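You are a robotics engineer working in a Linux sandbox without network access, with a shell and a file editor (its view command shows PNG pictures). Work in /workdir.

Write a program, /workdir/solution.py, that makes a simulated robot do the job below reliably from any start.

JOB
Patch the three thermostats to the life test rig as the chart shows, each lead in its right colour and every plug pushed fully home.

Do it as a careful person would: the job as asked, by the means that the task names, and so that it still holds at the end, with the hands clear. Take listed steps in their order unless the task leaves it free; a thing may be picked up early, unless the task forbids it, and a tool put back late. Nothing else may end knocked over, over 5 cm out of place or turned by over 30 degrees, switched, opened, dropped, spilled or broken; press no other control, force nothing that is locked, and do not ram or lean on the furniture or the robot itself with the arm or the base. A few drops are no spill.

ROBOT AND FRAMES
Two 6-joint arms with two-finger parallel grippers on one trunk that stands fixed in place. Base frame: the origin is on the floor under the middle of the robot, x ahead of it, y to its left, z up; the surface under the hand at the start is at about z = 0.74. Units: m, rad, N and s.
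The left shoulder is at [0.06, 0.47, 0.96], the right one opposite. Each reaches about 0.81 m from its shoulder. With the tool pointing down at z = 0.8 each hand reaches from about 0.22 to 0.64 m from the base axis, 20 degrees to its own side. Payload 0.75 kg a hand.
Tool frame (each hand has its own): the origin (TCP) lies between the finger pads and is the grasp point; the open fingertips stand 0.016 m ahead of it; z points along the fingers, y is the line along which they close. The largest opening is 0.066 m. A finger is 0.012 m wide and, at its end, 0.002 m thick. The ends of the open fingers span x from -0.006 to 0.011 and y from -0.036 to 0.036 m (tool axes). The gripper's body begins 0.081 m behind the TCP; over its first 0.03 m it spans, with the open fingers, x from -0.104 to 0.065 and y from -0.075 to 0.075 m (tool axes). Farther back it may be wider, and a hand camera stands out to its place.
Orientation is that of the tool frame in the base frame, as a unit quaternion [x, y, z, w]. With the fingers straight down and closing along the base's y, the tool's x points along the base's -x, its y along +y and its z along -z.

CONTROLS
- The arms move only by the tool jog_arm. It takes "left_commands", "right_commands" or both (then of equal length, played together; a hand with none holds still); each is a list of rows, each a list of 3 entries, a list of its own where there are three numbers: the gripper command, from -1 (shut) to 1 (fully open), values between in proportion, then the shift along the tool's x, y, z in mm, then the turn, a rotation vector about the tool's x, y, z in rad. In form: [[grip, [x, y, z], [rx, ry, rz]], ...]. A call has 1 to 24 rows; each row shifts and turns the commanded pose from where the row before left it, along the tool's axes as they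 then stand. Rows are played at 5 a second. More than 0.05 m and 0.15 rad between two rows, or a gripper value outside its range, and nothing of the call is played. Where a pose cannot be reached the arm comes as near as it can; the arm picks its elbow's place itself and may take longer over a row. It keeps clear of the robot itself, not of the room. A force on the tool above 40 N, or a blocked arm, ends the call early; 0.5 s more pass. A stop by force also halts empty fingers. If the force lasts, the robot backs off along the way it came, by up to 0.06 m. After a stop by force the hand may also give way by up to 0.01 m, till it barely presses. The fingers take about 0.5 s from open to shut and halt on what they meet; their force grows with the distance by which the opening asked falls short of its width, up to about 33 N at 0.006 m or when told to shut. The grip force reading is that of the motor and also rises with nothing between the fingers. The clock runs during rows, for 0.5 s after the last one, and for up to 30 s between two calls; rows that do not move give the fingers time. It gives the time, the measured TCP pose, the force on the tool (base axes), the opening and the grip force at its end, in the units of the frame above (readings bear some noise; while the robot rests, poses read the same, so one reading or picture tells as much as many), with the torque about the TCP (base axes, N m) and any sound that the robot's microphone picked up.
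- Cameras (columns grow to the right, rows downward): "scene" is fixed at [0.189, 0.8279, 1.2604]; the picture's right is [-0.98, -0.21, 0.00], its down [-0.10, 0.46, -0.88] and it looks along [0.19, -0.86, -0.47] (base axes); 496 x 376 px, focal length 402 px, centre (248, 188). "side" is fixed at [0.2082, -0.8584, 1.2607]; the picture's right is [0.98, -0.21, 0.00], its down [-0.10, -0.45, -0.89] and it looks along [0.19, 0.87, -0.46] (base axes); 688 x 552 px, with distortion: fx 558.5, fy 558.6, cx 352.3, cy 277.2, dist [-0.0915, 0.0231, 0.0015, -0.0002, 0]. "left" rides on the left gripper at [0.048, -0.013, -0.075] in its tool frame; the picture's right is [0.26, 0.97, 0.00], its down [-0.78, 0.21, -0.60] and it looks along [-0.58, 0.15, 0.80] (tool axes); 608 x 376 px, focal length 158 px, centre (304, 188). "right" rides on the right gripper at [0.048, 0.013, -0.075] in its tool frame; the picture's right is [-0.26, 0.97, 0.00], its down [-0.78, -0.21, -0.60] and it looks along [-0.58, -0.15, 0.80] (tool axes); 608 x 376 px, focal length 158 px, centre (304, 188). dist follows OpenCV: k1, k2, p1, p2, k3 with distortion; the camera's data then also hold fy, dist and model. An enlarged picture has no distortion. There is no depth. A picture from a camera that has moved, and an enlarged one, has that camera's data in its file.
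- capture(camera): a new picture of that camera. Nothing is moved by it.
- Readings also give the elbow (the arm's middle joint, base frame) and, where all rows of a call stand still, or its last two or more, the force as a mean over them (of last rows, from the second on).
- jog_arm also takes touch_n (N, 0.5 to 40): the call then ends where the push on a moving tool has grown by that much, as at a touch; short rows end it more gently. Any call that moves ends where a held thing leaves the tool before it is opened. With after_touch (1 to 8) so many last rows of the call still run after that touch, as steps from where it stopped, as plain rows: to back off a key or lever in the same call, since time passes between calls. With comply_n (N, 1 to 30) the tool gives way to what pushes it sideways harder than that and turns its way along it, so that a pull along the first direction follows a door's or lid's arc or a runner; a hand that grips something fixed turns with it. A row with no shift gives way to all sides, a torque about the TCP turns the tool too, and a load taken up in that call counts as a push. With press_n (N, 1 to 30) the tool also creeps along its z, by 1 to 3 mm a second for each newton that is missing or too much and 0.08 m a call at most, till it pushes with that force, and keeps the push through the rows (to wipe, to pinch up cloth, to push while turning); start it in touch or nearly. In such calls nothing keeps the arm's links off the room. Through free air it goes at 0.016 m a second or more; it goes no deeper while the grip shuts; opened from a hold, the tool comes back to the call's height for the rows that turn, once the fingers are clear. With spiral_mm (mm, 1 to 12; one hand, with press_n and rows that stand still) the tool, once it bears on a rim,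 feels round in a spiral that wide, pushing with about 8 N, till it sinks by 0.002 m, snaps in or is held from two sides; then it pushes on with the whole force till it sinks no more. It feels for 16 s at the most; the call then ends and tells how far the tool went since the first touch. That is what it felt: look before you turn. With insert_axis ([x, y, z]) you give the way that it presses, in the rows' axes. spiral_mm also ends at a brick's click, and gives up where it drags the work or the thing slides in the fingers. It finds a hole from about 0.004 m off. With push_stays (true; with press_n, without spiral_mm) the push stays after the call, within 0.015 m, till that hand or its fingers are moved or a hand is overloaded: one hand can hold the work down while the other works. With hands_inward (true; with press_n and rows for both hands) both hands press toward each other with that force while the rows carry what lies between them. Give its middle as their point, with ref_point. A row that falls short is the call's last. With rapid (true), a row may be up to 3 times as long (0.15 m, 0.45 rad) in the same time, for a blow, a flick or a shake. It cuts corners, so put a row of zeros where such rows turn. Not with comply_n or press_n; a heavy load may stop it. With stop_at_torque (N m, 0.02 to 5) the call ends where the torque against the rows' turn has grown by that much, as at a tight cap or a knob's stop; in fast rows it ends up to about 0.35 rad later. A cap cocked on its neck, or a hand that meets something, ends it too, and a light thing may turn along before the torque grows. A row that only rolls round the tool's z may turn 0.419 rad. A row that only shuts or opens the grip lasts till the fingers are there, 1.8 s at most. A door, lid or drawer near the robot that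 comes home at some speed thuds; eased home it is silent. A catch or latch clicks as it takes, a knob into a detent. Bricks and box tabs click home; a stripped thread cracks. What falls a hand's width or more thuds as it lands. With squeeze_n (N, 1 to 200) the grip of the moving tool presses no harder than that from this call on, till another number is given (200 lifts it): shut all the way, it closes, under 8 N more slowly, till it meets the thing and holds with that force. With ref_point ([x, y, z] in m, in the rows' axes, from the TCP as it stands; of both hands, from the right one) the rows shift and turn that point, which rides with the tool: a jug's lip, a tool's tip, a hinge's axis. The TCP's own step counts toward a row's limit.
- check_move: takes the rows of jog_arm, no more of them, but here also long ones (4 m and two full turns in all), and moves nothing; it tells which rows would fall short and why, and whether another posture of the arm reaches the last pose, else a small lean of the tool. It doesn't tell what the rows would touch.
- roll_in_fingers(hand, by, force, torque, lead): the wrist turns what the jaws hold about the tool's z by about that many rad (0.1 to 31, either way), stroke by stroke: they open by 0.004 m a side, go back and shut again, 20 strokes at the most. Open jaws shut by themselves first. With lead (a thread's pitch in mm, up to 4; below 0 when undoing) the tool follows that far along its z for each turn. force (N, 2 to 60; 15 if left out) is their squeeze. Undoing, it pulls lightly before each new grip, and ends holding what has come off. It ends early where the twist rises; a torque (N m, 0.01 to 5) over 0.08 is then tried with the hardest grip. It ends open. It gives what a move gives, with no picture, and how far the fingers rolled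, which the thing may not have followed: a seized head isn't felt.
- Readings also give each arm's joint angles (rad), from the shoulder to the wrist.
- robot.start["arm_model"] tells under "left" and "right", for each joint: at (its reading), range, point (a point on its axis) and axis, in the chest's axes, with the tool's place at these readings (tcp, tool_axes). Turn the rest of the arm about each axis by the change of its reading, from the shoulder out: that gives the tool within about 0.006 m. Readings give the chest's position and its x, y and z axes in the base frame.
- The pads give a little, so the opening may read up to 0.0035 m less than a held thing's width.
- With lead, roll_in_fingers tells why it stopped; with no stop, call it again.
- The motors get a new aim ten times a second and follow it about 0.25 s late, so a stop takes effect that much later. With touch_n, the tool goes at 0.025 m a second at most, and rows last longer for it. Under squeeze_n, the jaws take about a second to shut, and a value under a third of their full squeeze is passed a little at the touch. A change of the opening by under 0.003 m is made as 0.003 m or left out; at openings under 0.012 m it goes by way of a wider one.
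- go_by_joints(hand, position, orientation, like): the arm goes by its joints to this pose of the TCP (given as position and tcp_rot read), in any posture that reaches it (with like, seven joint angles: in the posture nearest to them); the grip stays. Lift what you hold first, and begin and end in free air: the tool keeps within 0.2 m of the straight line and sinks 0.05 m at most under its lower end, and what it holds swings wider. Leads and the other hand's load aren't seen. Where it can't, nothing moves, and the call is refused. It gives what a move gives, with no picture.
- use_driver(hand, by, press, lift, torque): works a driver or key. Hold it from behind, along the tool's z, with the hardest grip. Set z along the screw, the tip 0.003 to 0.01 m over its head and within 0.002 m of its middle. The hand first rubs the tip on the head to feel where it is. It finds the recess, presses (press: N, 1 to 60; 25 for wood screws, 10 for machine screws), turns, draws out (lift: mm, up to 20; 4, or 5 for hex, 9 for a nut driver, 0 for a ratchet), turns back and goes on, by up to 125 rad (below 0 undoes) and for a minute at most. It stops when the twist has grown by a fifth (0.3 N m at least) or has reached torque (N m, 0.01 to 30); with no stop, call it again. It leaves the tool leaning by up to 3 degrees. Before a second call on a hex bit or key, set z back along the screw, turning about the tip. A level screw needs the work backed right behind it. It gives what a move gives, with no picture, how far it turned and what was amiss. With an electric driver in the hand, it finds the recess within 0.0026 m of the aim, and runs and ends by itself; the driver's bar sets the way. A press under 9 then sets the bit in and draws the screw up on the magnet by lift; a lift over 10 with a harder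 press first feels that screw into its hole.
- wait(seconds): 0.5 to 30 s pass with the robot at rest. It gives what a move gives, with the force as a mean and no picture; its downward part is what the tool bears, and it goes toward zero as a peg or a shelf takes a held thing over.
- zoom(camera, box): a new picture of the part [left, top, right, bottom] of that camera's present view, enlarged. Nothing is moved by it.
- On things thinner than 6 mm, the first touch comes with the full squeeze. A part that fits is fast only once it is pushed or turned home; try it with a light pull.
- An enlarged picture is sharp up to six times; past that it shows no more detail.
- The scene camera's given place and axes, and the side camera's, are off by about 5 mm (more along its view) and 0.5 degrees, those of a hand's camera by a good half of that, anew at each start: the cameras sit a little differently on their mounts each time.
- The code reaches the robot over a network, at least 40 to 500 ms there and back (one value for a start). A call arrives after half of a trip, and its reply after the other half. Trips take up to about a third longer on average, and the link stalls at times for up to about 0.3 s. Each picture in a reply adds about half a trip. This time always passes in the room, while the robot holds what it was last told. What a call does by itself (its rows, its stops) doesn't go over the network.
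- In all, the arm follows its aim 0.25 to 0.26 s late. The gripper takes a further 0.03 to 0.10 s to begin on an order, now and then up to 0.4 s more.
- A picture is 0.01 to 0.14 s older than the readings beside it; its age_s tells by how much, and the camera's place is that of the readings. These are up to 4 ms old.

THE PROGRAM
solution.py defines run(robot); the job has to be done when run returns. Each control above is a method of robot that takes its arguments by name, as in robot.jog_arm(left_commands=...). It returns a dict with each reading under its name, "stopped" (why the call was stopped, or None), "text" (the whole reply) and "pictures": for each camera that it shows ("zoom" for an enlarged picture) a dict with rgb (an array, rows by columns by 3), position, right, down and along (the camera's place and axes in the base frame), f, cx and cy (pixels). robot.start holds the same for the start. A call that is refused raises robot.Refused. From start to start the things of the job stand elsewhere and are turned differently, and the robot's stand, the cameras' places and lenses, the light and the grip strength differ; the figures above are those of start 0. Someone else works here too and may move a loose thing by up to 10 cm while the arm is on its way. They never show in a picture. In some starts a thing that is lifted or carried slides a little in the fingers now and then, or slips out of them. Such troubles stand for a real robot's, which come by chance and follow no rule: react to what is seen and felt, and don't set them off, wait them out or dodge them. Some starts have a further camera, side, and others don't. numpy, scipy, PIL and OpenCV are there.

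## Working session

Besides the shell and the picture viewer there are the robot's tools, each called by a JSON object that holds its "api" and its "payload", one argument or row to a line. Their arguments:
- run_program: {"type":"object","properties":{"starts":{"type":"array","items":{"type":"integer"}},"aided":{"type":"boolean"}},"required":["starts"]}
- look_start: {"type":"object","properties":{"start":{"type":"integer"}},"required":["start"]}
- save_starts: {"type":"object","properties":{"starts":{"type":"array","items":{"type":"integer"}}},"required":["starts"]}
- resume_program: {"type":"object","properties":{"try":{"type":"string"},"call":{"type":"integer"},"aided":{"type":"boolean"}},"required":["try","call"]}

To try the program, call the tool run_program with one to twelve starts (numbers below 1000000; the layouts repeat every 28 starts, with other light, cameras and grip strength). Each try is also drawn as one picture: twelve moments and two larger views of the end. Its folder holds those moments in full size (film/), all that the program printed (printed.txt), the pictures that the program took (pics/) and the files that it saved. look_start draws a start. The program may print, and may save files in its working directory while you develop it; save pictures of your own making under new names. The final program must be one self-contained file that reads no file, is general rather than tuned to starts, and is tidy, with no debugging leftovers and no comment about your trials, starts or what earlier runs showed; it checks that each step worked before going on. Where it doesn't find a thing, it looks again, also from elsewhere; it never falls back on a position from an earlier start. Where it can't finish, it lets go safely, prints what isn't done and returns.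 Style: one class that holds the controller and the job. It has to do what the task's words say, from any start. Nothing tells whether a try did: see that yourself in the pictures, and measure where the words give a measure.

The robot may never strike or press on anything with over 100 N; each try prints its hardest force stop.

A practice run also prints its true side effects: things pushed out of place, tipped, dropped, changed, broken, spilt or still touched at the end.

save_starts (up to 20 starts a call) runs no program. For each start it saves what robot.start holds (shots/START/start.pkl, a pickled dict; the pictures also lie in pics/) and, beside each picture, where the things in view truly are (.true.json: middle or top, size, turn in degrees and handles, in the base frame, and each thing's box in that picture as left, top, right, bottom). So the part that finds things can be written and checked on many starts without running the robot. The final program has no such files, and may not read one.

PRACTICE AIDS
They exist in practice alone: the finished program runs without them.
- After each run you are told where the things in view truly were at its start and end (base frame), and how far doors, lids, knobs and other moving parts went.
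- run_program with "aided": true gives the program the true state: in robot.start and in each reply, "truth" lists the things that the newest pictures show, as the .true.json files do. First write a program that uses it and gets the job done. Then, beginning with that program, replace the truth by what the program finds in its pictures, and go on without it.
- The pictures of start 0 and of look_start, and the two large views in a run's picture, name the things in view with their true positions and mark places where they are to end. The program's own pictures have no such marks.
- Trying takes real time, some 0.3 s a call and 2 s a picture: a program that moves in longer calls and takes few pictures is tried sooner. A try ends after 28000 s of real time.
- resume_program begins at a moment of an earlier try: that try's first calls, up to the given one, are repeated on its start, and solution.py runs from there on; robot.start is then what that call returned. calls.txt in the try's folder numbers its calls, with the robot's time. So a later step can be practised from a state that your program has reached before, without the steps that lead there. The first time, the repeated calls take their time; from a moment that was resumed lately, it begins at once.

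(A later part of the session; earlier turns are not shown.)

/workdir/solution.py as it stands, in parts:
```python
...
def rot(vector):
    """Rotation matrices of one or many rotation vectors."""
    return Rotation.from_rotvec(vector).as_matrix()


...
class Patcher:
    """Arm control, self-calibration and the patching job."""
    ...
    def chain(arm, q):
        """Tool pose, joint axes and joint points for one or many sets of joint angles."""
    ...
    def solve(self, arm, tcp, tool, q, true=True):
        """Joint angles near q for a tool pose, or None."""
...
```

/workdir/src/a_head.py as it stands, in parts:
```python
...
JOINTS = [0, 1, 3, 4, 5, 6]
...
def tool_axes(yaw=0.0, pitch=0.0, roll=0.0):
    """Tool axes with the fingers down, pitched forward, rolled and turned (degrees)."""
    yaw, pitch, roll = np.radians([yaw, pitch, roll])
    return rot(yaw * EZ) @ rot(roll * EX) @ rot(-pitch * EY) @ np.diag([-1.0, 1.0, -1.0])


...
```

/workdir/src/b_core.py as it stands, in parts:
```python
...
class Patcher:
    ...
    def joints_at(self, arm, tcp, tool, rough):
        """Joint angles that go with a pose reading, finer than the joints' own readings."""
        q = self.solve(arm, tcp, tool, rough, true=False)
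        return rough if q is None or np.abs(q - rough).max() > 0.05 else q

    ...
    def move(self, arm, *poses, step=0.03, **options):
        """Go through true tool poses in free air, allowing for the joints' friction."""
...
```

View /workdir/tmp/a.png

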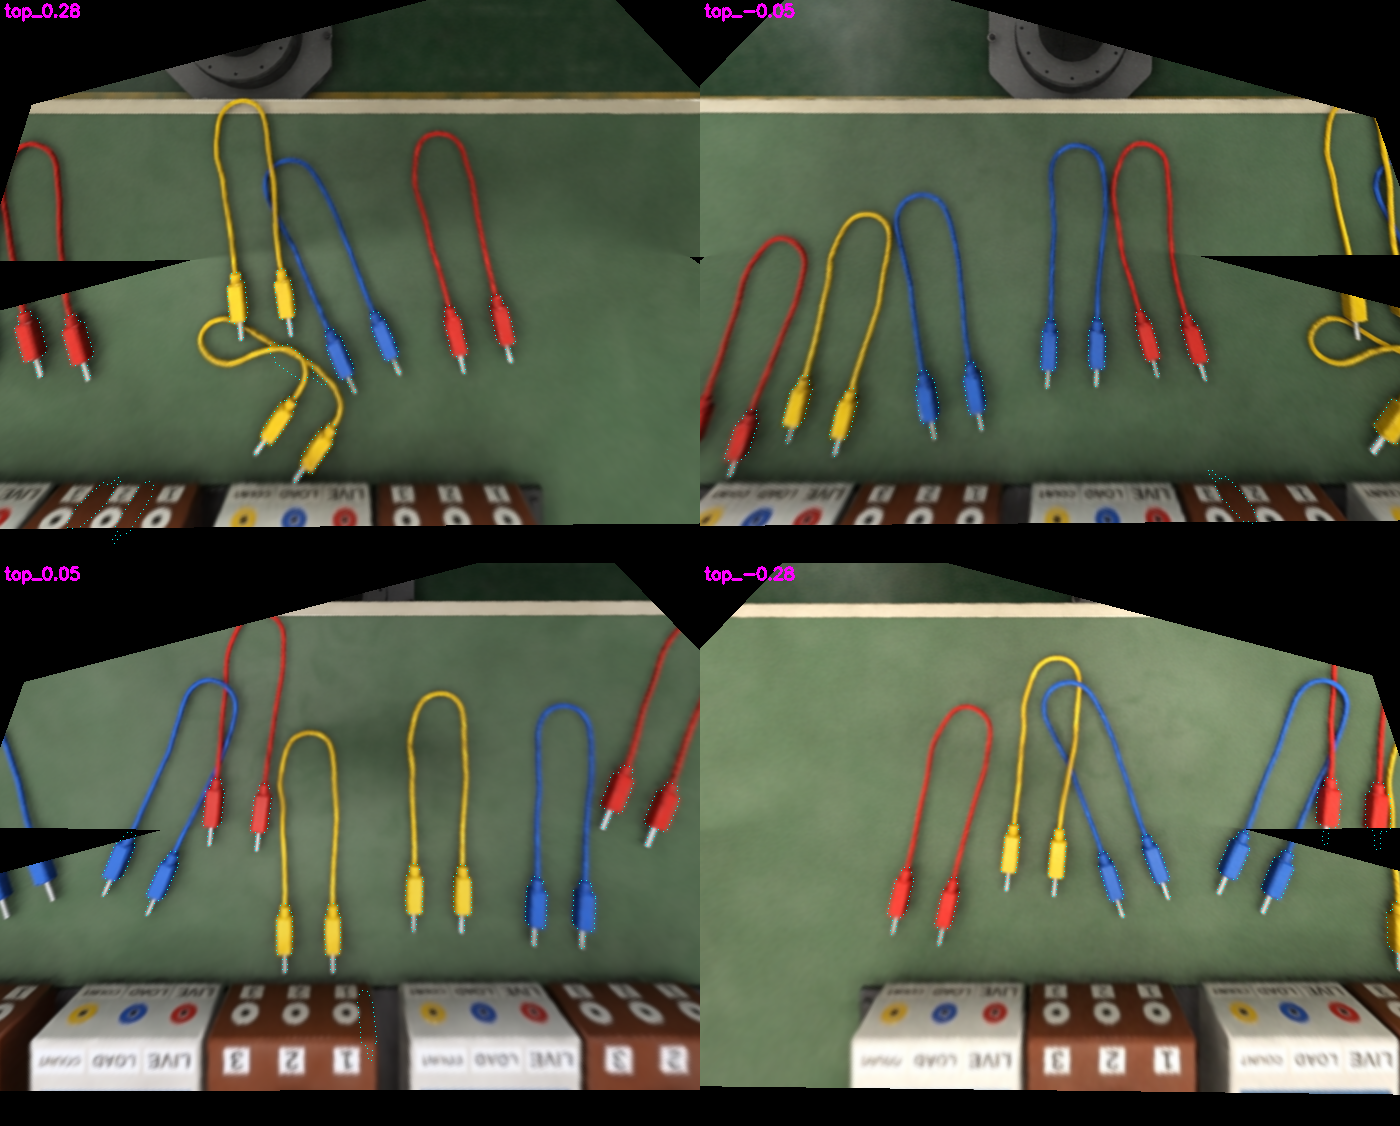

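```bash
cd /workdir; for s in 0 8 13; do echo == $s; grep -E "tip|spiral|p in hand|s in hand|after|ring|open|failed" runs/010_start$s/printed.txt | sed -e "s/stopped in row 2 (left hand): //; s/(the readings.*measured one \[/[/; s/; the commanded.*measured one \[/[/; s/, 'stopped in row.*//; s/the left tool went since the first touch//" | cut -c1-150 | head -42; done
```

```text
== 0
 open 0.0108 33.8 [ 1.70 -0.70  7.20]
  s in hand [-18.06   2.12  19.72] [ 1.40 -0.82  0.80] 0.58 0.29 shoulder [-34.87   1.57   0.47] [-0.56  0.39  0.52]
  ring [-0.00  0.08  0.17] 0.69 0.38
  tip [-9.35  2.27  0.67]
  tip [-2.91 -1.71 -0.16]
  spiral [ 2.61 -0.87 -5.05] [-18.60   1.70  -6.10] 17.6 s None [': [0.0033, 0.0011, 0.0033]']
  p in hand [-16.21   1.85  16.41] [ 0.68 -5.59  0.58] 0.47 0.36 shoulder [-15.55  -1.42  -0.78] [ 0.52  1.73 -0.37]
  after [-0.59 -3.37  0.42] [3.52 0.17 0.78] 0.09
 open 0.0108 32.9 [-6.40  2.80  6.20]
  s in hand [-16.79   0.99  17.86] [ 1.98 -2.78 -0.86] 0.37 0.00 shoulder [-34.79  -1.43   0.45] [-0.60 -0.45 -0.02]
  ring [-0.01  1.69 -3.10] 0.10 0.69
  tip [-12.55  -0.62  -0.93]
  tip [-11.33   0.18  -7.61]
  spiral [  1.97  -6.42 -12.42] [0.60 0.00 0.80] 12.9 s the force on the tool passed its limit at 40 N [': [0.0141, -0.0071, -0.0031]'
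  p in hand [-15.14   0.88  16.89] [ 2.53 -6.49 -0.38] 0.25 0.00 shoulder [-15.66  -7.04 -10.72] [2.08 0.94 0.72]
  after [ 0.05 -0.91  0.05] [-0.71 -0.67  3.17] 0.03
 open 0.0108 32.7 [-5.70  5.30  7.50]
  s in hand [-17.65   2.11  19.51] [ 1.52 -1.16  0.94] 0.74 0.45 shoulder [-32.82   1.65   0.88] [-0.53  0.09  0.79]
  ring [ 0.00 -0.09  0.49] 0.68 0.38
  tip [-9.09  0.34  0.59]
  tip [-2.75 -1.21 -0.14]
  spiral [ 2.80 -3.71 -3.18] [-25.70   6.20   9.90] 17.7 s None [': [0.0028, -0.0011, 0.0038]']
  p in hand [-15.73   2.08  18.36] [ 1.45 -1.53  1.09] 0.68 0.36 shoulder [-15.27  -4.33  -1.32] [1.49 4.72 1.05]
 open 0.0108 32.5 [ 0.20 -0.70  4.60]
  s in hand [-15.21   2.20  19.85] [1.65 0.34 0.86] 0.72 0.43 shoulder [-32.16   0.04   0.33] [ 1.45 -0.29  0.63]
  ring [ 0.00 -0.03  0.17] 0.75 0.30
  tip [-9.23 -1.08  1.22]
  tip [-2.87  0.39  0.13]
  spiral [18.05  0.57 -3.52] [ 3.20 -2.60  3.40] 4.5 s the force on the tool passed its limit at 40 N [': [0.0157, -0.0002, -0.0014]', 'heard: snap'
  p in hand [-14.23   2.16  16.40] [ 1.37 -3.14  1.74] 0.55 0.00 shoulder [-0.10  0.33  0.28] [ 1.32 -0.09  0.85]
  after [-0.42 -0.01  0.42] [1.82 0.08 0.62] 0.82
 open 0.0108 32.1 [ 0.60 -1.50  4.70]
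  s in hand [-17.95   2.04  19.71] [ 2.34 -1.64  0.51] 0.71 0.50 shoulder [-32.89   1.48  -0.49] [-3.61  0.00  0.96]
  ring [-0.00  0.20  0.14] 0.69 0.38
  tip [-9.91 -1.25  0.77]
  tip [-2.73 -0.23  0.88]
  spiral [16.10 -0.38 -3.47] [1.00 0.60 1.10] 15.0 s it sank and bears again, or is held from two sides[': [0.0156, 0.0036, 0.0026]'
  p in hand [-14.89   1.98  16.66] [ 2.45 -4.74  1.40] 0.50 0.04 shoulder [-3.64  0.10  0.43] [-1.37  2.63 -1.02]
  after [-3.48 -0.06  0.24] [-3.66 -0.21 -0.54] 0.77
 open 0.0108 33.4 [ 1.00 -2.90  8.00]
  s in hand [-14.85   0.77  25.00] [-1.06 13.76 -1.60] 0.24 0.11 shoulder [-32.40  80.29   0.80] [-3.22  5.50  7.51]
  ring [-0.00  0.28  0.43] 0.61 0.49
== 8
 open 0.0109 32.9 [-1.10  1.80  3.00]
  s in hand [-16.19  -0.48  19.28] [ 0.91 -1.18  0.55] 0.74 0.57 shoulder [-37.45  -1.64  -0.33] [-0.11  0.07  0.41]
  ring [-0.00 -0.06  0.16] 0.93 0.07
  tip [-8.96 -0.00  0.93]
  tip [-2.70  0.83 -0.73]
  spiral [16.76  0.11 -3.81] [ 2.10 -2.00  4.10] 4.4 s the force on the tool passed its limit at 40 N [': [0.0162, -0.0007, -0.0008]', 'heard: snap'
  p in hand [-15.42  -0.56  15.75] [ 2.48 -5.37  1.21] 0.72 0.00 shoulder [-0.11  0.24  0.51] [ 2.39 -0.25  0.50]
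  after [-0.37 -0.23  0.55] [-0.26 -0.14  0.06] 0.89
 open 0.0109 33.0 [-2.50 -0.70  5.40]
  s in hand [-15.99  -0.51  18.85] [ 0.65 -1.57  0.44] 0.64 0.18 shoulder [-33.50  -0.54   1.24] [-0.01 -0.23  0.60]
  ring [-0.00 -0.04  0.03] 0.79 0.24
  tip [-9.43  1.08  0.54]
  tip [-2.58 -0.44  0.48]
  spiral [16.89 -0.09 -3.99] [ 3.50 -0.30  3.90] 5.8 s the force on the tool passed its limit at 40 N [': [0.0161, -0.0001, -0.0013]', 'heard: snap'
  p in hand [-15.18  -0.49  15.20] [ 1.86 -6.38  1.31] 0.65 0.03 shoulder [0.08 0.47 0.50] [ 1.83 -0.29  0.65]
  after [-0.78 -0.29  0.93] [-0.22  0.37  0.09] 0.92
 open 0.0109 33.2 [-3.00  1.00  4.20]
  s in hand [-18.53  -0.48  18.77] [ 1.26 -1.77  0.61] 0.80 0.25 shoulder [-34.36  -0.87  -2.28] [ 0.21 -0.20  0.18]
  ring [0.00 0.25 0.25] 0.93 0.07
  tip [-9.57 -0.99  0.33]
  tip [-2.35 -0.65  0.06]
  spiral [13.52 -0.42 -5.52] [ 1.00 -1.00  3.10] 4.3 s it sank and bears again, or is held from two sides[': [0.012, -0.0004, -0.0025]'
  p in hand [-17.42  -0.47  13.89] [ 2.29 -7.38  1.54] 0.69 0.13 shoulder [-4.29 -0.40 -0.04] [ 1.75 -1.22  1.08]
  after [-3.98 -0.47  0.35] [-1.13 -1.88  0.35] 0.91
 open 0.0109 32.8 [-2.00 -0.10  4.60]
  s in hand [-17.54  -0.67  18.04] [ 1.04 -1.19  0.32] 0.67 0.27 shoulder [-33.51  -1.39   3.51] [-0.30  0.07  0.24]
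  ring [-0.00 -0.02  0.29] 0.78 0.21
  tip [-10.40  -1.30  -0.23]
  tip [-3.16 -1.82  0.63]
  spiral [ 1.76 -3.39 -2.80] [ 2.60 -1.30 -0.20] 17.3 s the force on the tool passed its limit at 40 N [': [0.003, -0.0005, 0.0034]'
  p in hand [-15.77  -0.75  15.60] [ 1.52 -4.27  0.48] 0.69 0.52 shoulder [-15.67  -3.20   0.81] [ 1.69  2.90 -0.73]
 open 0.0109 33.1 [ 0.10 -0.40  4.80]
  s in hand [-15.35  -0.74  18.43] [ 2.29 -0.82  0.26] 0.61 0.19 shoulder [-37.49  -1.01  -0.58] [ 0.04  0.54 -0.34]
  ring [ 0.00  0.12 -0.00] 0.89 0.12
  tip [-9.66 -2.07 -0.29]
  tip [-2.75 -0.37  1.34]
  spiral [16.17 -0.58 -2.90] [ 3.00 -1.90  3.90] 5.0 s the force on the tool passed its limit at 40 N [': [0.0153, -0.0002, -0.0011]', 'heard: snap'
  p in hand [-14.94  -0.58  15.96] [ 2.69 -4.37  1.19] 0.58 0.00 shoulder [-0.03 -0.15  0.51] [ 1.24 -0.09  1.12]
  after [-0.39 -0.21  0.73] [-0.23 -0.11  0.44] 0.74
 open 0.0109 33.0 [2.80 6.00 5.70]
  s in hand [-15.80  -0.23  18.41] [ 0.27 -1.63  1.37] 0.57 0.48 shoulder [-34.52 -13.24  17.46] [-2.18 -2.57 -1.11]
  ring [0.00 0.28 0.38] 0.31 0.85
== 13
 open 0.0109 28.9 [-3.10  1.20  3.80]
  s in hand [-17.14   0.81  20.88] [ 3.71 -2.03  0.80] 0.70 0.55 shoulder [-34.85  -2.23  -1.16] [-1.08  0.18 -0.69]
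  ring [-0.00 -0.27 -0.01] 0.85 0.17
  tip [-9.27  0.87 -0.24]
  tip [-2.90 -0.71  0.08]
  spiral [11.56  0.28 -3.84] [ 3.40 -0.80  1.60] 17.9 s it sank and bears again, or is held from two sides[': [0.0107, 0.0034, 0.0033]'
  p in hand [-13.59   0.64  17.61] [ 3.43 -3.91  1.12] 0.61 0.17 shoulder [-8.52  1.69  0.65] [ 1.39  3.45 -2.05]
  after [-7.79  0.91  0.43] [ 1.66 -0.65 -2.55] 0.36
 open 0.0109 29.5 [-0.90  0.30  6.10]
  s in hand [-16.93   1.04  20.55] [  2.43 -12.62   0.28] 0.34 0.04 shoulder [-35.85   1.96  -2.91] [ 4.74 -1.33  0.99]
  ring [-0.00 -0.38  0.08] 0.61 0.48
  tip [-8.13 -0.67  0.66]
  tip [-6.91 -2.51 -1.28]
  spiral [27.13 22.02 -2.08] [ 4.50 -1.70  4.40] 16.0 s the force on the tool passed its limit at 40 N [': [0.0354, 0.0249, 0.0027]'
  p in hand [-16.81   0.97  18.86] [  3.19 -11.28   1.16] 0.39 0.00 shoulder [11.26 22.35  1.16] [1.55 6.00 0.56]
 open 0.0109 29.4 [ 1.60 -0.10  3.00]
  s in hand [-17.75   0.67  20.90] [ 2.86 -2.33  0.54] 0.68 0.36 shoulder [-33.36  -0.27   0.69] [ 1.51 -0.67  0.15]
  ring [-0.00 -0.46 -0.17] 0.68 0.39
  tip [-9.19 -0.42 -0.41]
  tip [-3.09 -0.41 -0.10]
  spiral [18.50 -0.54 -5.61] [ 1.90 -0.40  1.70] 5.3 s it sank and bears again, or is held from two sides[': [0.0069, -0.0001, -0.0021]', 'heard: snap
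  p in hand [-16.41   0.79  16.18] [ 4.49 -6.43  2.28] 0.66 0.03 shoulder [ 0.13  0.80 -0.09] [ 2.79 -0.25  0.57]
  after [0.05 0.19 0.14] [-1.80 -0.56 -0.21] 0.93
 open 0.0 22.7 [-4.40  3.00  2.90]
failed AttributeError("'NoneType' object has no attribute 'origin'")
 open 0.0109 28.6 [ 0.30 -1.90  4.50]
  s in hand [-14.43   0.49  22.50] [ 2.83 -2.69  0.02] 0.52 0.42 shoulder [-34.31   0.26   2.10] [-8.93 -0.99 -0.22]
  ring [-0.00 -0.22  0.09] 0.67 0.41
  tip [-9.65 -0.53 -0.51]
  tip [-1.28 -1.20  0.61]
  spiral [14.03 -1.74 -7.50] [ 2.40 -0.70  2.30] 5.3 s it sank and bears again, or is held from two sides[': [0.0116, -0.0005, -0.004]'
  p in hand [-13.08   0.12  16.47] [ 0.65 -9.58  1.07] 0.64 0.06 shoulder [-4.37 -0.06 -0.47] [-10.16  -2.73   0.03]
  after [-4.93  0.09 -0.02] [-10.19  -1.82   0.08] 0.88
 open 0.0109 28.7 [-1.60  1.90  4.90]
  s in hand [-15.65   0.65  22.92] [ 5.75 -1.64  0.44] 0.61 0.48 shoulder [-32.10  -0.75   3.13] [-14.65  -0.30  -0.60]
  ring [ 0.00  0.01 -0.11] 0.68 0.35
  tip [-9.38 -1.26 -0.33]
  tip [-2.94 -0.23  0.26]
  spiral [13.36 -2.61 -6.62] [2.30 0.20 3.50] 5.4 s it sank and bears again, or is held from two sides[': [0.0079, -0.0012, -0.003]'
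  p in hand [-14.99   0.47  17.45] [ 3.26 -8.86  1.73] 0.52 0.12 shoulder [-4.62 -0.19 -0.30] [-14.93  -3.10   0.85]
  after [-4.73  0.08  1.31] [-14.38   1.84   0.22] 0.62
```

View /workdir/runs/010_start0/film.png

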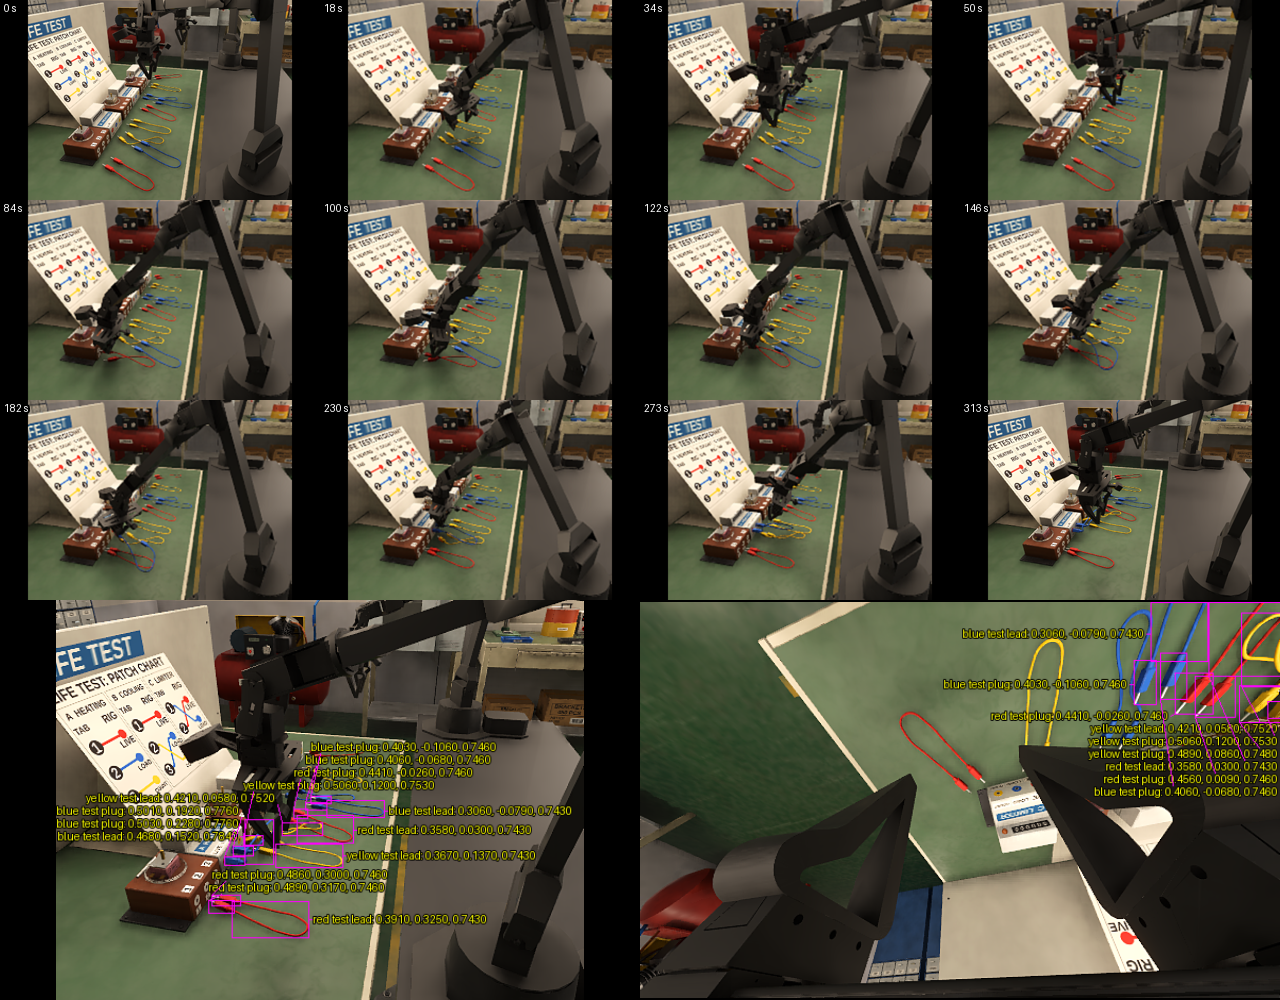

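```bash
cd /workdir; cat > tmp/k1.py <<'E'
import sys,pickle; sys.path[:0]=['.','tmp']
from solution import *
P=Patcher.__new__(Patcher)
for s in (0,8,13):
    JL,LOG,arms=pickle.load(open(f'runs/010_start{s}/log.pkl','rb')); arm=arms['left']
    at,tu=arm.tcp.copy(),arm.tool.copy(); D=[]; valid=True; qp=arm.zero; seg=0
    for h,q,rows,o,st,F,M,lead,text in JL:
        if h!='left': continue
        for g,sh,tr in rows: at=at+tu@np.array(sh)/1000; tu=tu@rot(np.array(tr))
        tcp,tool,ax,pt=P.chain(arm,q)
        if st: at,tu=tcp,tool; seg+=1
        elif o: valid=False
        if st: valid=True
        qc=P.solve(arm,at,tu,q,true=False)
        tau=-(np.cross(ax,tcp-pt)@F+ax@M)
        if valid and qc is not None: D.append(np.r_[qc-q,tau,q-qp,seg,q])
        qp=q
    D=np.array(D); pickle.dump(D,open(f'tmp/D{s}.pkl','wb'))
    print('start',s,len(D))
    for j in range(6):
        d=D[D[:,18]==0]; A=np.c_[d[:,j],np.ones(len(d))]; c=np.linalg.lstsq(A,d[:,6+j],rcond=None)[0]
        up=d[:,12+j]>.01; dn=d[:,12+j]<-.01
        print(j,len(d),'K %.1f off %.2f res %.3f'%(*c,np.std(A@c-d[:,6+j])),'lead up %.1f+-%.1f dn %.1f+-%.1f'%(d[up,j].mean()*1e3,d[up,j].std()*1e3,d[dn,j].mean()*1e3,d[dn,j].std()*1e3),'tau up %.2f+-%.2f dn %.2f+-%.2f'%(d[up,6+j].mean(),d[up,6+j].std(),d[dn,6+j].mean(),d[dn,6+j].std()))
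E
python3 tmp/k1.py; python3 - <<'E'
import pickle,sys; sys.path[:0]=['/workdir']
JL,LOG,arms=pickle.load(open('/workdir/runs/010_start8/log.pkl','rb'))
print([j[-1] for j in JL if 'snap' in j[-1]][0]); a=arms['left']; print(a.joint_axes.round(2),a.joint_points.round(3),a.tcp,a.limits)
E
```

```text
start 0 105
0 28 K 55.0 off 0.16 res 0.510 lead up 2.6+-5.1 dn -5.3+-1.6 tau up 0.20+-0.84 dn -0.28+-0.23
1 28 K 50.5 off -0.08 res 1.032 lead up 9.9+-2.6 dn -8.9+-7.5 tau up 0.43+-1.13 dn -0.71+-0.81
2 28 K 211.1 off 0.31 res 1.256 lead up 6.5+-2.7 dn -10.7+-5.4 tau up 2.14+-0.41 dn -2.10+-1.36
3 28 K -3.9 off -0.08 res 0.237 lead up -3.9+-18.5 dn -10.7+-12.6 tau up -0.15+-0.08 dn 0.04+-0.26
4 28 K -41.0 off -0.06 res 1.273 lead up 6.7+-4.4 dn -6.8+-5.9 tau up -0.79+-0.93 dn 0.60+-1.02
5 28 K 1.9 off 0.00 res 0.063 lead up 9.3+-8.7 dn 0.4+-16.1 tau up 0.06+-0.05 dn -0.04+-0.02
start 8 141
0 28 K 83.3 off 0.39 res 0.443 lead up 2.5+-1.1 dn -7.2+-3.7 tau up 0.61+-0.49 dn -0.27+-0.28
1 28 K 51.0 off 0.01 res 0.932 lead up 6.3+-3.4 dn -10.7+-10.2 tau up 0.29+-0.99 dn -0.56+-1.09
2 28 K 224.4 off -0.74 res 1.071 lead up 10.6+-1.6 dn -8.2+-3.0 tau up 2.19+-0.42 dn -2.24+-1.25
3 28 K -1.4 off -0.04 res 0.214 lead up -13.5+-17.9 dn -28.2+-22.0 tau up -0.14+-0.04 dn 0.08+-0.22
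4 28 K -27.6 off -0.20 res 1.248 lead up 1.9+-4.6 dn -3.8+-6.1 tau up -0.86+-0.85 dn 0.58+-1.12
5 28 K 0.3 off 0.01 res 0.060 lead up 21.1+-19.2 dn 4.0+-12.3 tau up 0.04+-0.04 dn -0.03+-0.02
start 13 117
0 28 K 32.0 off 0.13 res 0.511 lead up 4.2+-2.1 dn -3.4+-4.8 tau up 0.31+-0.53 dn -0.04+-0.28
1 28 K 34.7 off -0.05 res 0.814 lead up 8.4+-3.3 dn -7.2+-9.5 tau up 0.07+-1.01 dn -0.25+-0.94
2 28 K 190.8 off 0.11 res 1.466 lead up 6.5+-2.6 dn -9.8+-6.9 tau up 2.32+-0.60 dn -2.43+-1.24
3 28 K -2.3 off -0.05 res 0.213 lead up -14.2+-12.3 dn -27.7+-20.4 tau up -0.07+-0.20 dn 0.09+-0.21
4 28 K -2.5 off -0.11 res 1.310 lead up 5.1+-6.6 dn -2.9+-6.7 tau up -0.95+-0.78 dn 0.67+-1.19
5 28 K 2.0 off -0.01 res 0.073 lead up 22.0+-15.3 dn 6.8+-11.8 tau up 0.07+-0.04 dn -0.03+-0.05
t: 76.4
left_position: [0.5454, 0.3901, 0.7902]
left_tcp_rot: [0.045, 0.989, 0.012, 0.141]
left_ft_force: [2.1, -2.0, 4.1]
left_mean force: [-18.01, 2.31, 5.51]
left_moment: [0.11, 0.16, -0.03]
left_opening: 0.0109
left_finger_force: 33.4
left_joint angles: [0.188, 0.571, 0.0, 1.721, -0.117, 0.578, 0.187]
left_elbow: [0.2691, 0.43, 1.18]
right_position: [0.3582, -0.3802, 0.9636]
right_tcp_rot: [0.002, 1.0, 0.003, -0.001]
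right_ft_force: [-1.6, -0.7, 0.0]
right_mean force: [2.8, 1.23, -0.84]
right_moment: [-0.05, -0.01, -0.02]
right_opening: 0.0661
right_finger_force: 0.1
right_joint angles: [0.29, -0.099, 0.0, 2.016, 0.007, 1.227, 0.288]
right_elbow: [0.0881, -0.462, 1.2641]
left joints allow a turn about the tool's z of: [3.142, -2.793]
the left tool went since the first touch: [0.0162, -0.0007, -0.0008]
chest position: [-0.0002, -0.0, 0.96]
chest axes: [[1.0, -0.0001, 0.0003], [0.0001, 1.0, 0.0001], [-0.0003, -0.0001, 1.0]]
heard: snap
stops so far: 1, the hardest at 40 N
stopped in row 2 (left hand): the force on the tool passed its limit at 40 N (the readings are from after the stop); the commanded pose is now the measured one
[[ 0.    0.   -1.  ]
 [ 0.77  0.64  0.  ]
 [ 0.77  0.64  0.  ]
 [-0.63  0.77 -0.08]
 [ 0.77  0.64 -0.  ]
 [ 0.01 -0.01  1.  ]] [[0.06  0.47  0.912]
 [0.06  0.47  0.96 ]
 [0.129 0.386 1.246]
 [0.256 0.233 1.263]
 [0.319 0.156 1.271]
 [0.318 0.157 1.166]] [0.3171 0.1585 1.0711] [[-3.05433  3.05433]
 [-1.81514  1.22173]
 [ 0.03491  3.10669]
 [-3.05433  3.05433]
 [-1.8326   2.19911]
 [-3.05433  3.05433]]
```

```bash
cd /workdir; cat > tmp/k2.py <<'E'
import sys,pickle; sys.path[:0]=['.','tmp']
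from solution import *
np.set_printoptions(precision=1)
P=Patcher.__new__(Patcher)
s=8
JL,LOG,arms=pickle.load(open(f'runs/010_start{s}/log.pkl','rb')); arm=arms['left']
at,tu=arm.tcp.copy(),arm.tool.copy(); qp=arm.zero; n=0
for h,q,rows,o,st,F,M,lead,text in JL:
    if h!='left': continue
    for g,sh,tr in rows: at=at+tu@np.array(sh)/1000; tu=tu@rot(np.array(tr))
    tcp,tool,ax,pt=P.chain(arm,q)
    if st: at,tu=tcp,tool
    qc=P.solve(arm,at,tu,q,true=False); tau=-(np.cross(ax,tcp-pt)@F)
    print('%2d'%len(rows),'S' if st else ' ','dq',np.array2string(np.clip((q-qp)*1e3,-99,99),formatter={'float':'{:4.0f}'.format}),'lead',np.array2string((qc-q)*1e3,formatter={'float':'{:5.1f}'.format}),'tauF',tau[:3],'M',np.round(M*100).astype(int))
    qp=q; n+=1
    if n>46: break
E
python3 tmp/k2.py
```

```text
 7   dq [ -99  -99   99  -99  -99   99] lead [ -9.0   7.8  13.0 -26.1 -14.6  14.2] tauF [-0.5  1.8  2.0] M [ 1  5 -2]
 1   dq [  -0    0    4   -9  -10    4] lead [ -8.8   7.5   9.3 -16.9  -5.1  10.6] tauF [-0.5  1.6  1.6] M [9 9 2]
 5   dq [  99   99  -99  -99   99   99] lead [  0.9  15.1  -9.0  -6.0  -1.2  11.0] tauF [ 0.9 -0.6 -2.9] M [  3  -7 -14]
 1   dq [  -0    2   -4    1    2   -0] lead [  1.1  13.3  -4.8  -7.3  -3.4  11.3] tauF [ 1.4 -0.1 -2.7] M [  1  -6 -18]
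 5   dq [  99   99  -99   99  -99  -99] lead [  2.9   4.8  -8.0   5.5  -6.7 -11.9] tauF [ 1.2  0.3 -2.7] M [11 -3 11]
 1   dq [   0    2   -2    0   -2   -2] lead [  2.7   3.0  -6.0   5.0  -4.3 -10.0] tauF [ 1.8 -0.4 -3.1] M [ 7 -2  8]
 5   dq [ -99  -15   99   99  -99  -99] lead [ -5.3 -24.2  11.0  14.4  -9.5 -11.8] tauF [-0.3 -0.8  2.6] M [ 7 10  5]
 1   dq [  -0   -1    3    9   -5   -4] lead [ -4.8 -22.8   8.2   5.0  -4.4  -8.1] tauF [-0.5 -0.9  2.4] M [11 12  8]
 6   dq [ -53  -30  -15  -99   99   99] lead [ -8.2   0.6  -3.0  -6.6  -2.8   4.1] tauF [ 0.4 -0.9 -2.8] M [-7  3 -4]
 1   dq [  -0    0   -1   -0    3    2] lead [ -8.1   0.5  -1.9  -6.1  -5.8   2.5] tauF [ 0.1 -1.2 -2.8] M [-11   0  -6]
 9   dq [ -99  -99   99   99  -99  -99] lead [ -6.1 -18.1  11.4  -7.6  -5.8  -1.7] tauF [-0.6 -0.6  2.8] M [9 6 2]
 1   dq [  -0   -0    2    1   -0   -1] lead [ -6.0 -18.0   9.3  -9.1  -5.5  -0.5] tauF [-0.2 -1.2  1.2] M [-10  -6  10]
 5   dq [ -99  -99   99  -99  -51   99] lead [ -8.6 -15.9   7.6 -15.6   3.1  11.9] tauF [-0.2 -0.6  1.8] M [-4  3 -2]
 1   dq [   0   -0    1   -2    6    8] lead [ -8.7 -15.8   7.0 -13.4  -2.5   4.4] tauF [-0.3 -1.3  0.2] M [-4 -7 -6]
 5   dq [ -99  -99  -60   99   99  -99] lead [  1.6  -5.4  -7.5 -11.5  10.1   3.8] tauF [-0.2 -0.6  1.0] M [ 3 -4  7]
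 3   dq [  99   99  -99  -14   91   99] lead [  3.8   5.7  -8.0  -5.3   3.2   4.5] tauF [ 0.5 -0.8 -2.8] M [ -2 -11 -13]
 1   dq [   1    2   -5   -2    4    5] lead [  2.9   3.7  -3.3  -3.7  -0.6  -0.8] tauF [ 0.5 -0.5 -2.6] M [ -7 -10  -9]
 5   dq [  99  -99   99  -99  -99   99] lead [  2.3 -11.7  10.6 -10.4  -6.9   5.0] tauF [-0.0  0.0  2.7] M [ 6  9 -2]
 1   dq [   1   -1    2   -5   -2    2] lead [  1.8 -10.8   8.5  -5.0  -4.5   3.3] tauF [ 0.2 -0.0  2.7] M [ 7 11 -1]
10   dq [ -99   99   99  -99  -99   99] lead [ -7.0   5.6  10.0 -41.2   0.4  29.0] tauF [-0.1  1.6  1.7] M [ 4  9 -1]
 2   dq [  -1    5    1  -16   -3   19] lead [ -6.4   1.1   8.9 -25.1   3.1   9.7] tauF [0.0 1.9 1.4] M [5 8 1]
 1   dq [  -1   38    7  -83  -31   85] lead [ -3.3   3.4  12.9 -69.0   1.9  59.5] tauF [-0.4  1.8  1.5] M [6 8 3]
 1   dq [   1   31    1  -99  -25   99] lead [ -0.8   3.1  12.4 -65.8   4.2  57.6] tauF [0.3 1.7 1.5] M [ 3  2 -2]
 1   dq [   1    0    1  -26    0   32] lead [ -1.6   2.8  11.0 -39.4   3.9  25.2] tauF [ 0.6  0.8 -0.1] M [ -5 -27  -1]
 3   dq [   0  -99   -8   99   99  -99] lead [  1.3 -18.8  -0.2 -28.8   4.0  13.1] tauF [ 0.1 -2.6 -2.1] M [ -6 -10  -1]
 4   dq [ -83   99  -99   99   28  -99] lead [-12.1   8.2 -14.1 -29.1   4.3  14.2] tauF [-0.5 -0.4 -2.5] M [ -2 -12   2]
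 3   dq [ -12   27  -58   25   32  -42] lead [ -9.8   5.5  -5.8 -37.7  -4.2  22.6] tauF [-0.5 -0.3 -2.3] M [-1 -8  3]
 2   dq [  -4   17  -23   -1    2   -5] lead [ -7.3   5.0 -10.4 -43.8   2.0  26.9] tauF [-0.5 -0.8 -3.3] M [ -5 -11   5]
 2 S dq [  -6   72  -99   22   99  -31] lead [  0.0   0.0   0.0   0.0   0.0   0.0] tauF [-0.8  2.4  2.1] M [11 16 -3]
 1   dq [   0    0   -1    1   -6   -1] lead [ -0.0  -0.5   1.1  -1.0   5.8   0.6] tauF [-0.1  0.7  1.1] M [ 9 12  4]
 1   dq [   1  -60   28   -1   35    1] lead [  7.2 -17.9   5.1   6.9   9.1  -7.9] tauF [-0.1 -0.4  2.5] M [  0 -11   5]
 1   dq [   0   -2    2    5    1   -5] lead [  7.1 -16.2   2.8   2.4   8.2  -2.6] tauF [ 0.2 -1.1  2.2] M [  0 -14   2]
 2   dq [   3  -99   14   12   99  -12] lead [ 10.5 -12.9   2.5  -0.4   9.4   5.1] tauF [-0.2 -0.3  2.6] M [  2 -10   3]
 6   dq [  99  -99   95   88   99   99] lead [ -1.9  -4.0 -23.9  17.2  16.6  -3.5] tauF [ 0.5 -1.5 -1.0] M [  2  -8 -13]
 1   dq [   0   -1   -3    3    5    1] lead [ -2.3  -3.0 -20.6  14.2  11.7  -4.9] tauF [ 0.3 -1.6 -1.6] M [-1 -9 -4]
 5   dq [  99  -99   99  -99  -99   99] lead [ -1.5  -3.8  -6.7  14.2   0.1 -14.7] tauF [-0.1  0.3  2.7] M [ 7 13 -5]
 1   dq [   1   -2    3   -6   -2    2] lead [ -2.7  -1.6  -9.7  20.2   2.1 -17.0] tauF [-0.2  0.2  2.9] M [10 12 -1]
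10   dq [ -99   99   12   99  -99  -99] lead [ -2.0  11.1  -5.2   5.5   9.7  -7.8] tauF [-0.2  0.9 -0.3] M [ 1 11  0]
 2   dq [  -0    3   -2    3    3   -2] lead [ -1.6   8.5  -2.7   2.4   6.9  -5.7] tauF [ 0.1  1.0 -0.1] M [-5 15 10]
 1   dq [  -1   29    3   30  -42  -38] lead [ -8.6   9.7   3.6   2.6   6.3  -3.6] tauF [-0.1  1.3  1.1] M [ 3 11 -4]
 1   dq [  -8   28    3   12  -32  -15] lead [ -7.9   9.6   4.6  16.8  10.1 -14.7] tauF [0.4 1.8 1.1] M [-6 13 -6]
 1   dq [  -3    2   -0   20    1  -14] lead [ -4.7   8.0   4.7  -2.8   9.0  -0.8] tauF [-0.6  1.9  0.3] M [ 0 -1  4]
 3   dq [  -2  -99   -4  -99   99   99] lead [ -4.0 -15.0 -14.9  -1.3  16.4   3.2] tauF [-0.3 -2.8 -1.9] M [ -4 -11  -7]
 7   dq [  35   84  -96  -99   10   99] lead [-11.2   7.0  -8.8  16.2   4.6 -24.6] tauF [-0.4 -0.2 -2.6] M [-6 -7  2]
 2   dq [ -13   23  -40   24   18  -43] lead [ -7.6   5.2  -6.0  13.9   3.5 -21.0] tauF [-0.5  0.1 -2.3] M [7 7 7]
 2   dq [  -1   17  -33    7   18  -13] lead [ -8.4   5.9  -5.3  14.2  -0.5 -19.3] tauF [-0.4  0.0 -2.7] M [ -4 -13   2]
 2 S dq [ -18   79  -99   60   99  -76] lead [  0.0   0.0   0.0   0.0   0.0   0.0] tauF [0.3 2.5 2.4] M [ 0 20  4]
```

```bash
cd /workdir; cat > src/x5.py <<'E'

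def run(robot):
    P=Patcher(robot); arm=P.arms['left']; out=[]
    def rd(r,tag,cmd):
        q=P.joints_at(arm,np.array(r['left_position']),Rotation.from_quat(r['left_tcp_rot']).as_matrix(),np.array(r['left_joint angles'])[JOINTS]); arm.q=q
        qc=P.solve(arm,*cmd,q,true=False); out.append((tag,r['t'],q,qc,np.array(r['left_position']),cmd[0].copy(),np.array(r.get('left_mean force',r['left_ft_force'])),np.array(r['left_moment']),np.array(r['left_joint angles'])[JOINTS]))
    for y,roll in ((.28,0),(.05,-22)):
        P.move(arm,(np.array([.47,y,.86]),tool_axes(0,20,roll)))
        r=robot.jog_arm(left_commands=[[1,[0,0,0],[0,0,0]]]*4)
        at,tu=np.array(r['left_position']),Rotation.from_quat(r['left_tcp_rot']).as_matrix()
        def step(d,tag,still=0):
            nonlocal at
            at=at+np.array(d)/1000
            rd(robot.jog_arm(left_commands=[[1,(np.array(d)@tu).tolist(),[0,0,0]]]+[[1,[0,0,0],[0,0,0]]]*still),tag,(at,tu))
        def wait(): rd(robot.wait(seconds=.5),'w',(at,tu))
        step([-20,0,0],'x',3); step([25,0,0],'x'); wait(); wait(); step([0,0,0],'0'); wait(); step([0,0,0],'0')
        for k in range(6): step([1,0,0],'x'); wait()
        for k in range(5): step([2,0,0],'x',2)
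        for k in range(12): step([-2,0,0],'x',2)
        for k in range(8): step([0,1.5,0],'y',2)
        for k in range(10): step([0,-1.5,0],'y',2)
        for k in range(8): step([0,0,1.5],'z',2)
        for k in range(10): step([0,0,-1.5],'z',2)
    pickle.dump((out,arm),open('log.pkl','wb'))
E
cat src/a_head.py src/a2_table.py src/b_core.py src/dev.py src/x5.py > solution.py
```

```text
(no output)
```

{"api": "run_program", "payload": {
  "starts": [8]
}}

```text
start 8: the program ran to its end; ended at 183 s after 148 calls; force stops 0; side effects: none; picture: runs/011_start8/film.png
truly, at the start (base frame, m): red test lead middle [0.351, 0.362, 0.743]; red test plug middle [0.443, 0.403, 0.746], turned -77.0 degrees; red test plug middle [0.452, 0.366, 0.746], turned -77.0 degrees; blue test lead middle [0.371, 0.253, 0.743]; blue test plug middle [0.455, 0.31, 0.746], turned -67.0 degrees; blue test plug middle [0.469, 0.275, 0.746], turned -66.0 degrees; yellow test lead middle [0.326, 0.2, 0.744]; yellow test plug middle [0.422, 0.231, 0.746], turned -81.0 degrees; yellow test plug middle [0.425, 0.193, 0.746], turned -84.0 degrees; red test lead middle [0.361, 0.029, 0.743]; red test plug middle [0.458, 0.067, 0.746], turned -73.0 degrees; red test plug middle [0.456, 0.029, 0.746], turned -74.0 degrees; blue test lead middle [0.364, -0.027, 0.743]; blue test plug middle [0.462, -0.012, 0.746], turned -91.0 degrees; blue test plug middle [0.463, -0.05, 0.746], turned -93.0 degrees; yellow test lead middle [0.469, 0.219, 0.744]
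truly, at the end (base frame, m): red test lead middle [0.351, 0.362, 0.743]; red test plug middle [0.443, 0.403, 0.746], turned -77.0 degrees; red test plug middle [0.452, 0.366, 0.746], turned -77.0 degrees; blue test lead middle [0.371, 0.253, 0.743]; blue test plug middle [0.455, 0.31, 0.746], turned -67.0 degrees; blue test plug middle [0.469, 0.275, 0.746], turned -66.0 degrees; yellow test lead middle [0.326, 0.2, 0.744]; yellow test plug middle [0.422, 0.231, 0.746], turned -81.0 degrees; yellow test plug middle [0.425, 0.193, 0.746], turned -84.0 degrees; red test lead middle [0.361, 0.029, 0.743]; red test plug middle [0.458, 0.067, 0.746], turned -73.0 degrees; red test plug middle [0.456, 0.029, 0.746], turned -74.0 degrees; blue test lead middle [0.364, -0.027, 0.743]; blue test plug middle [0.462, -0.012, 0.746], turned -91.0 degrees; blue test plug middle [0.463, -0.05, 0.746], turned -93.0 degrees; yellow test lead middle [0.469, 0.219, 0.744]
```

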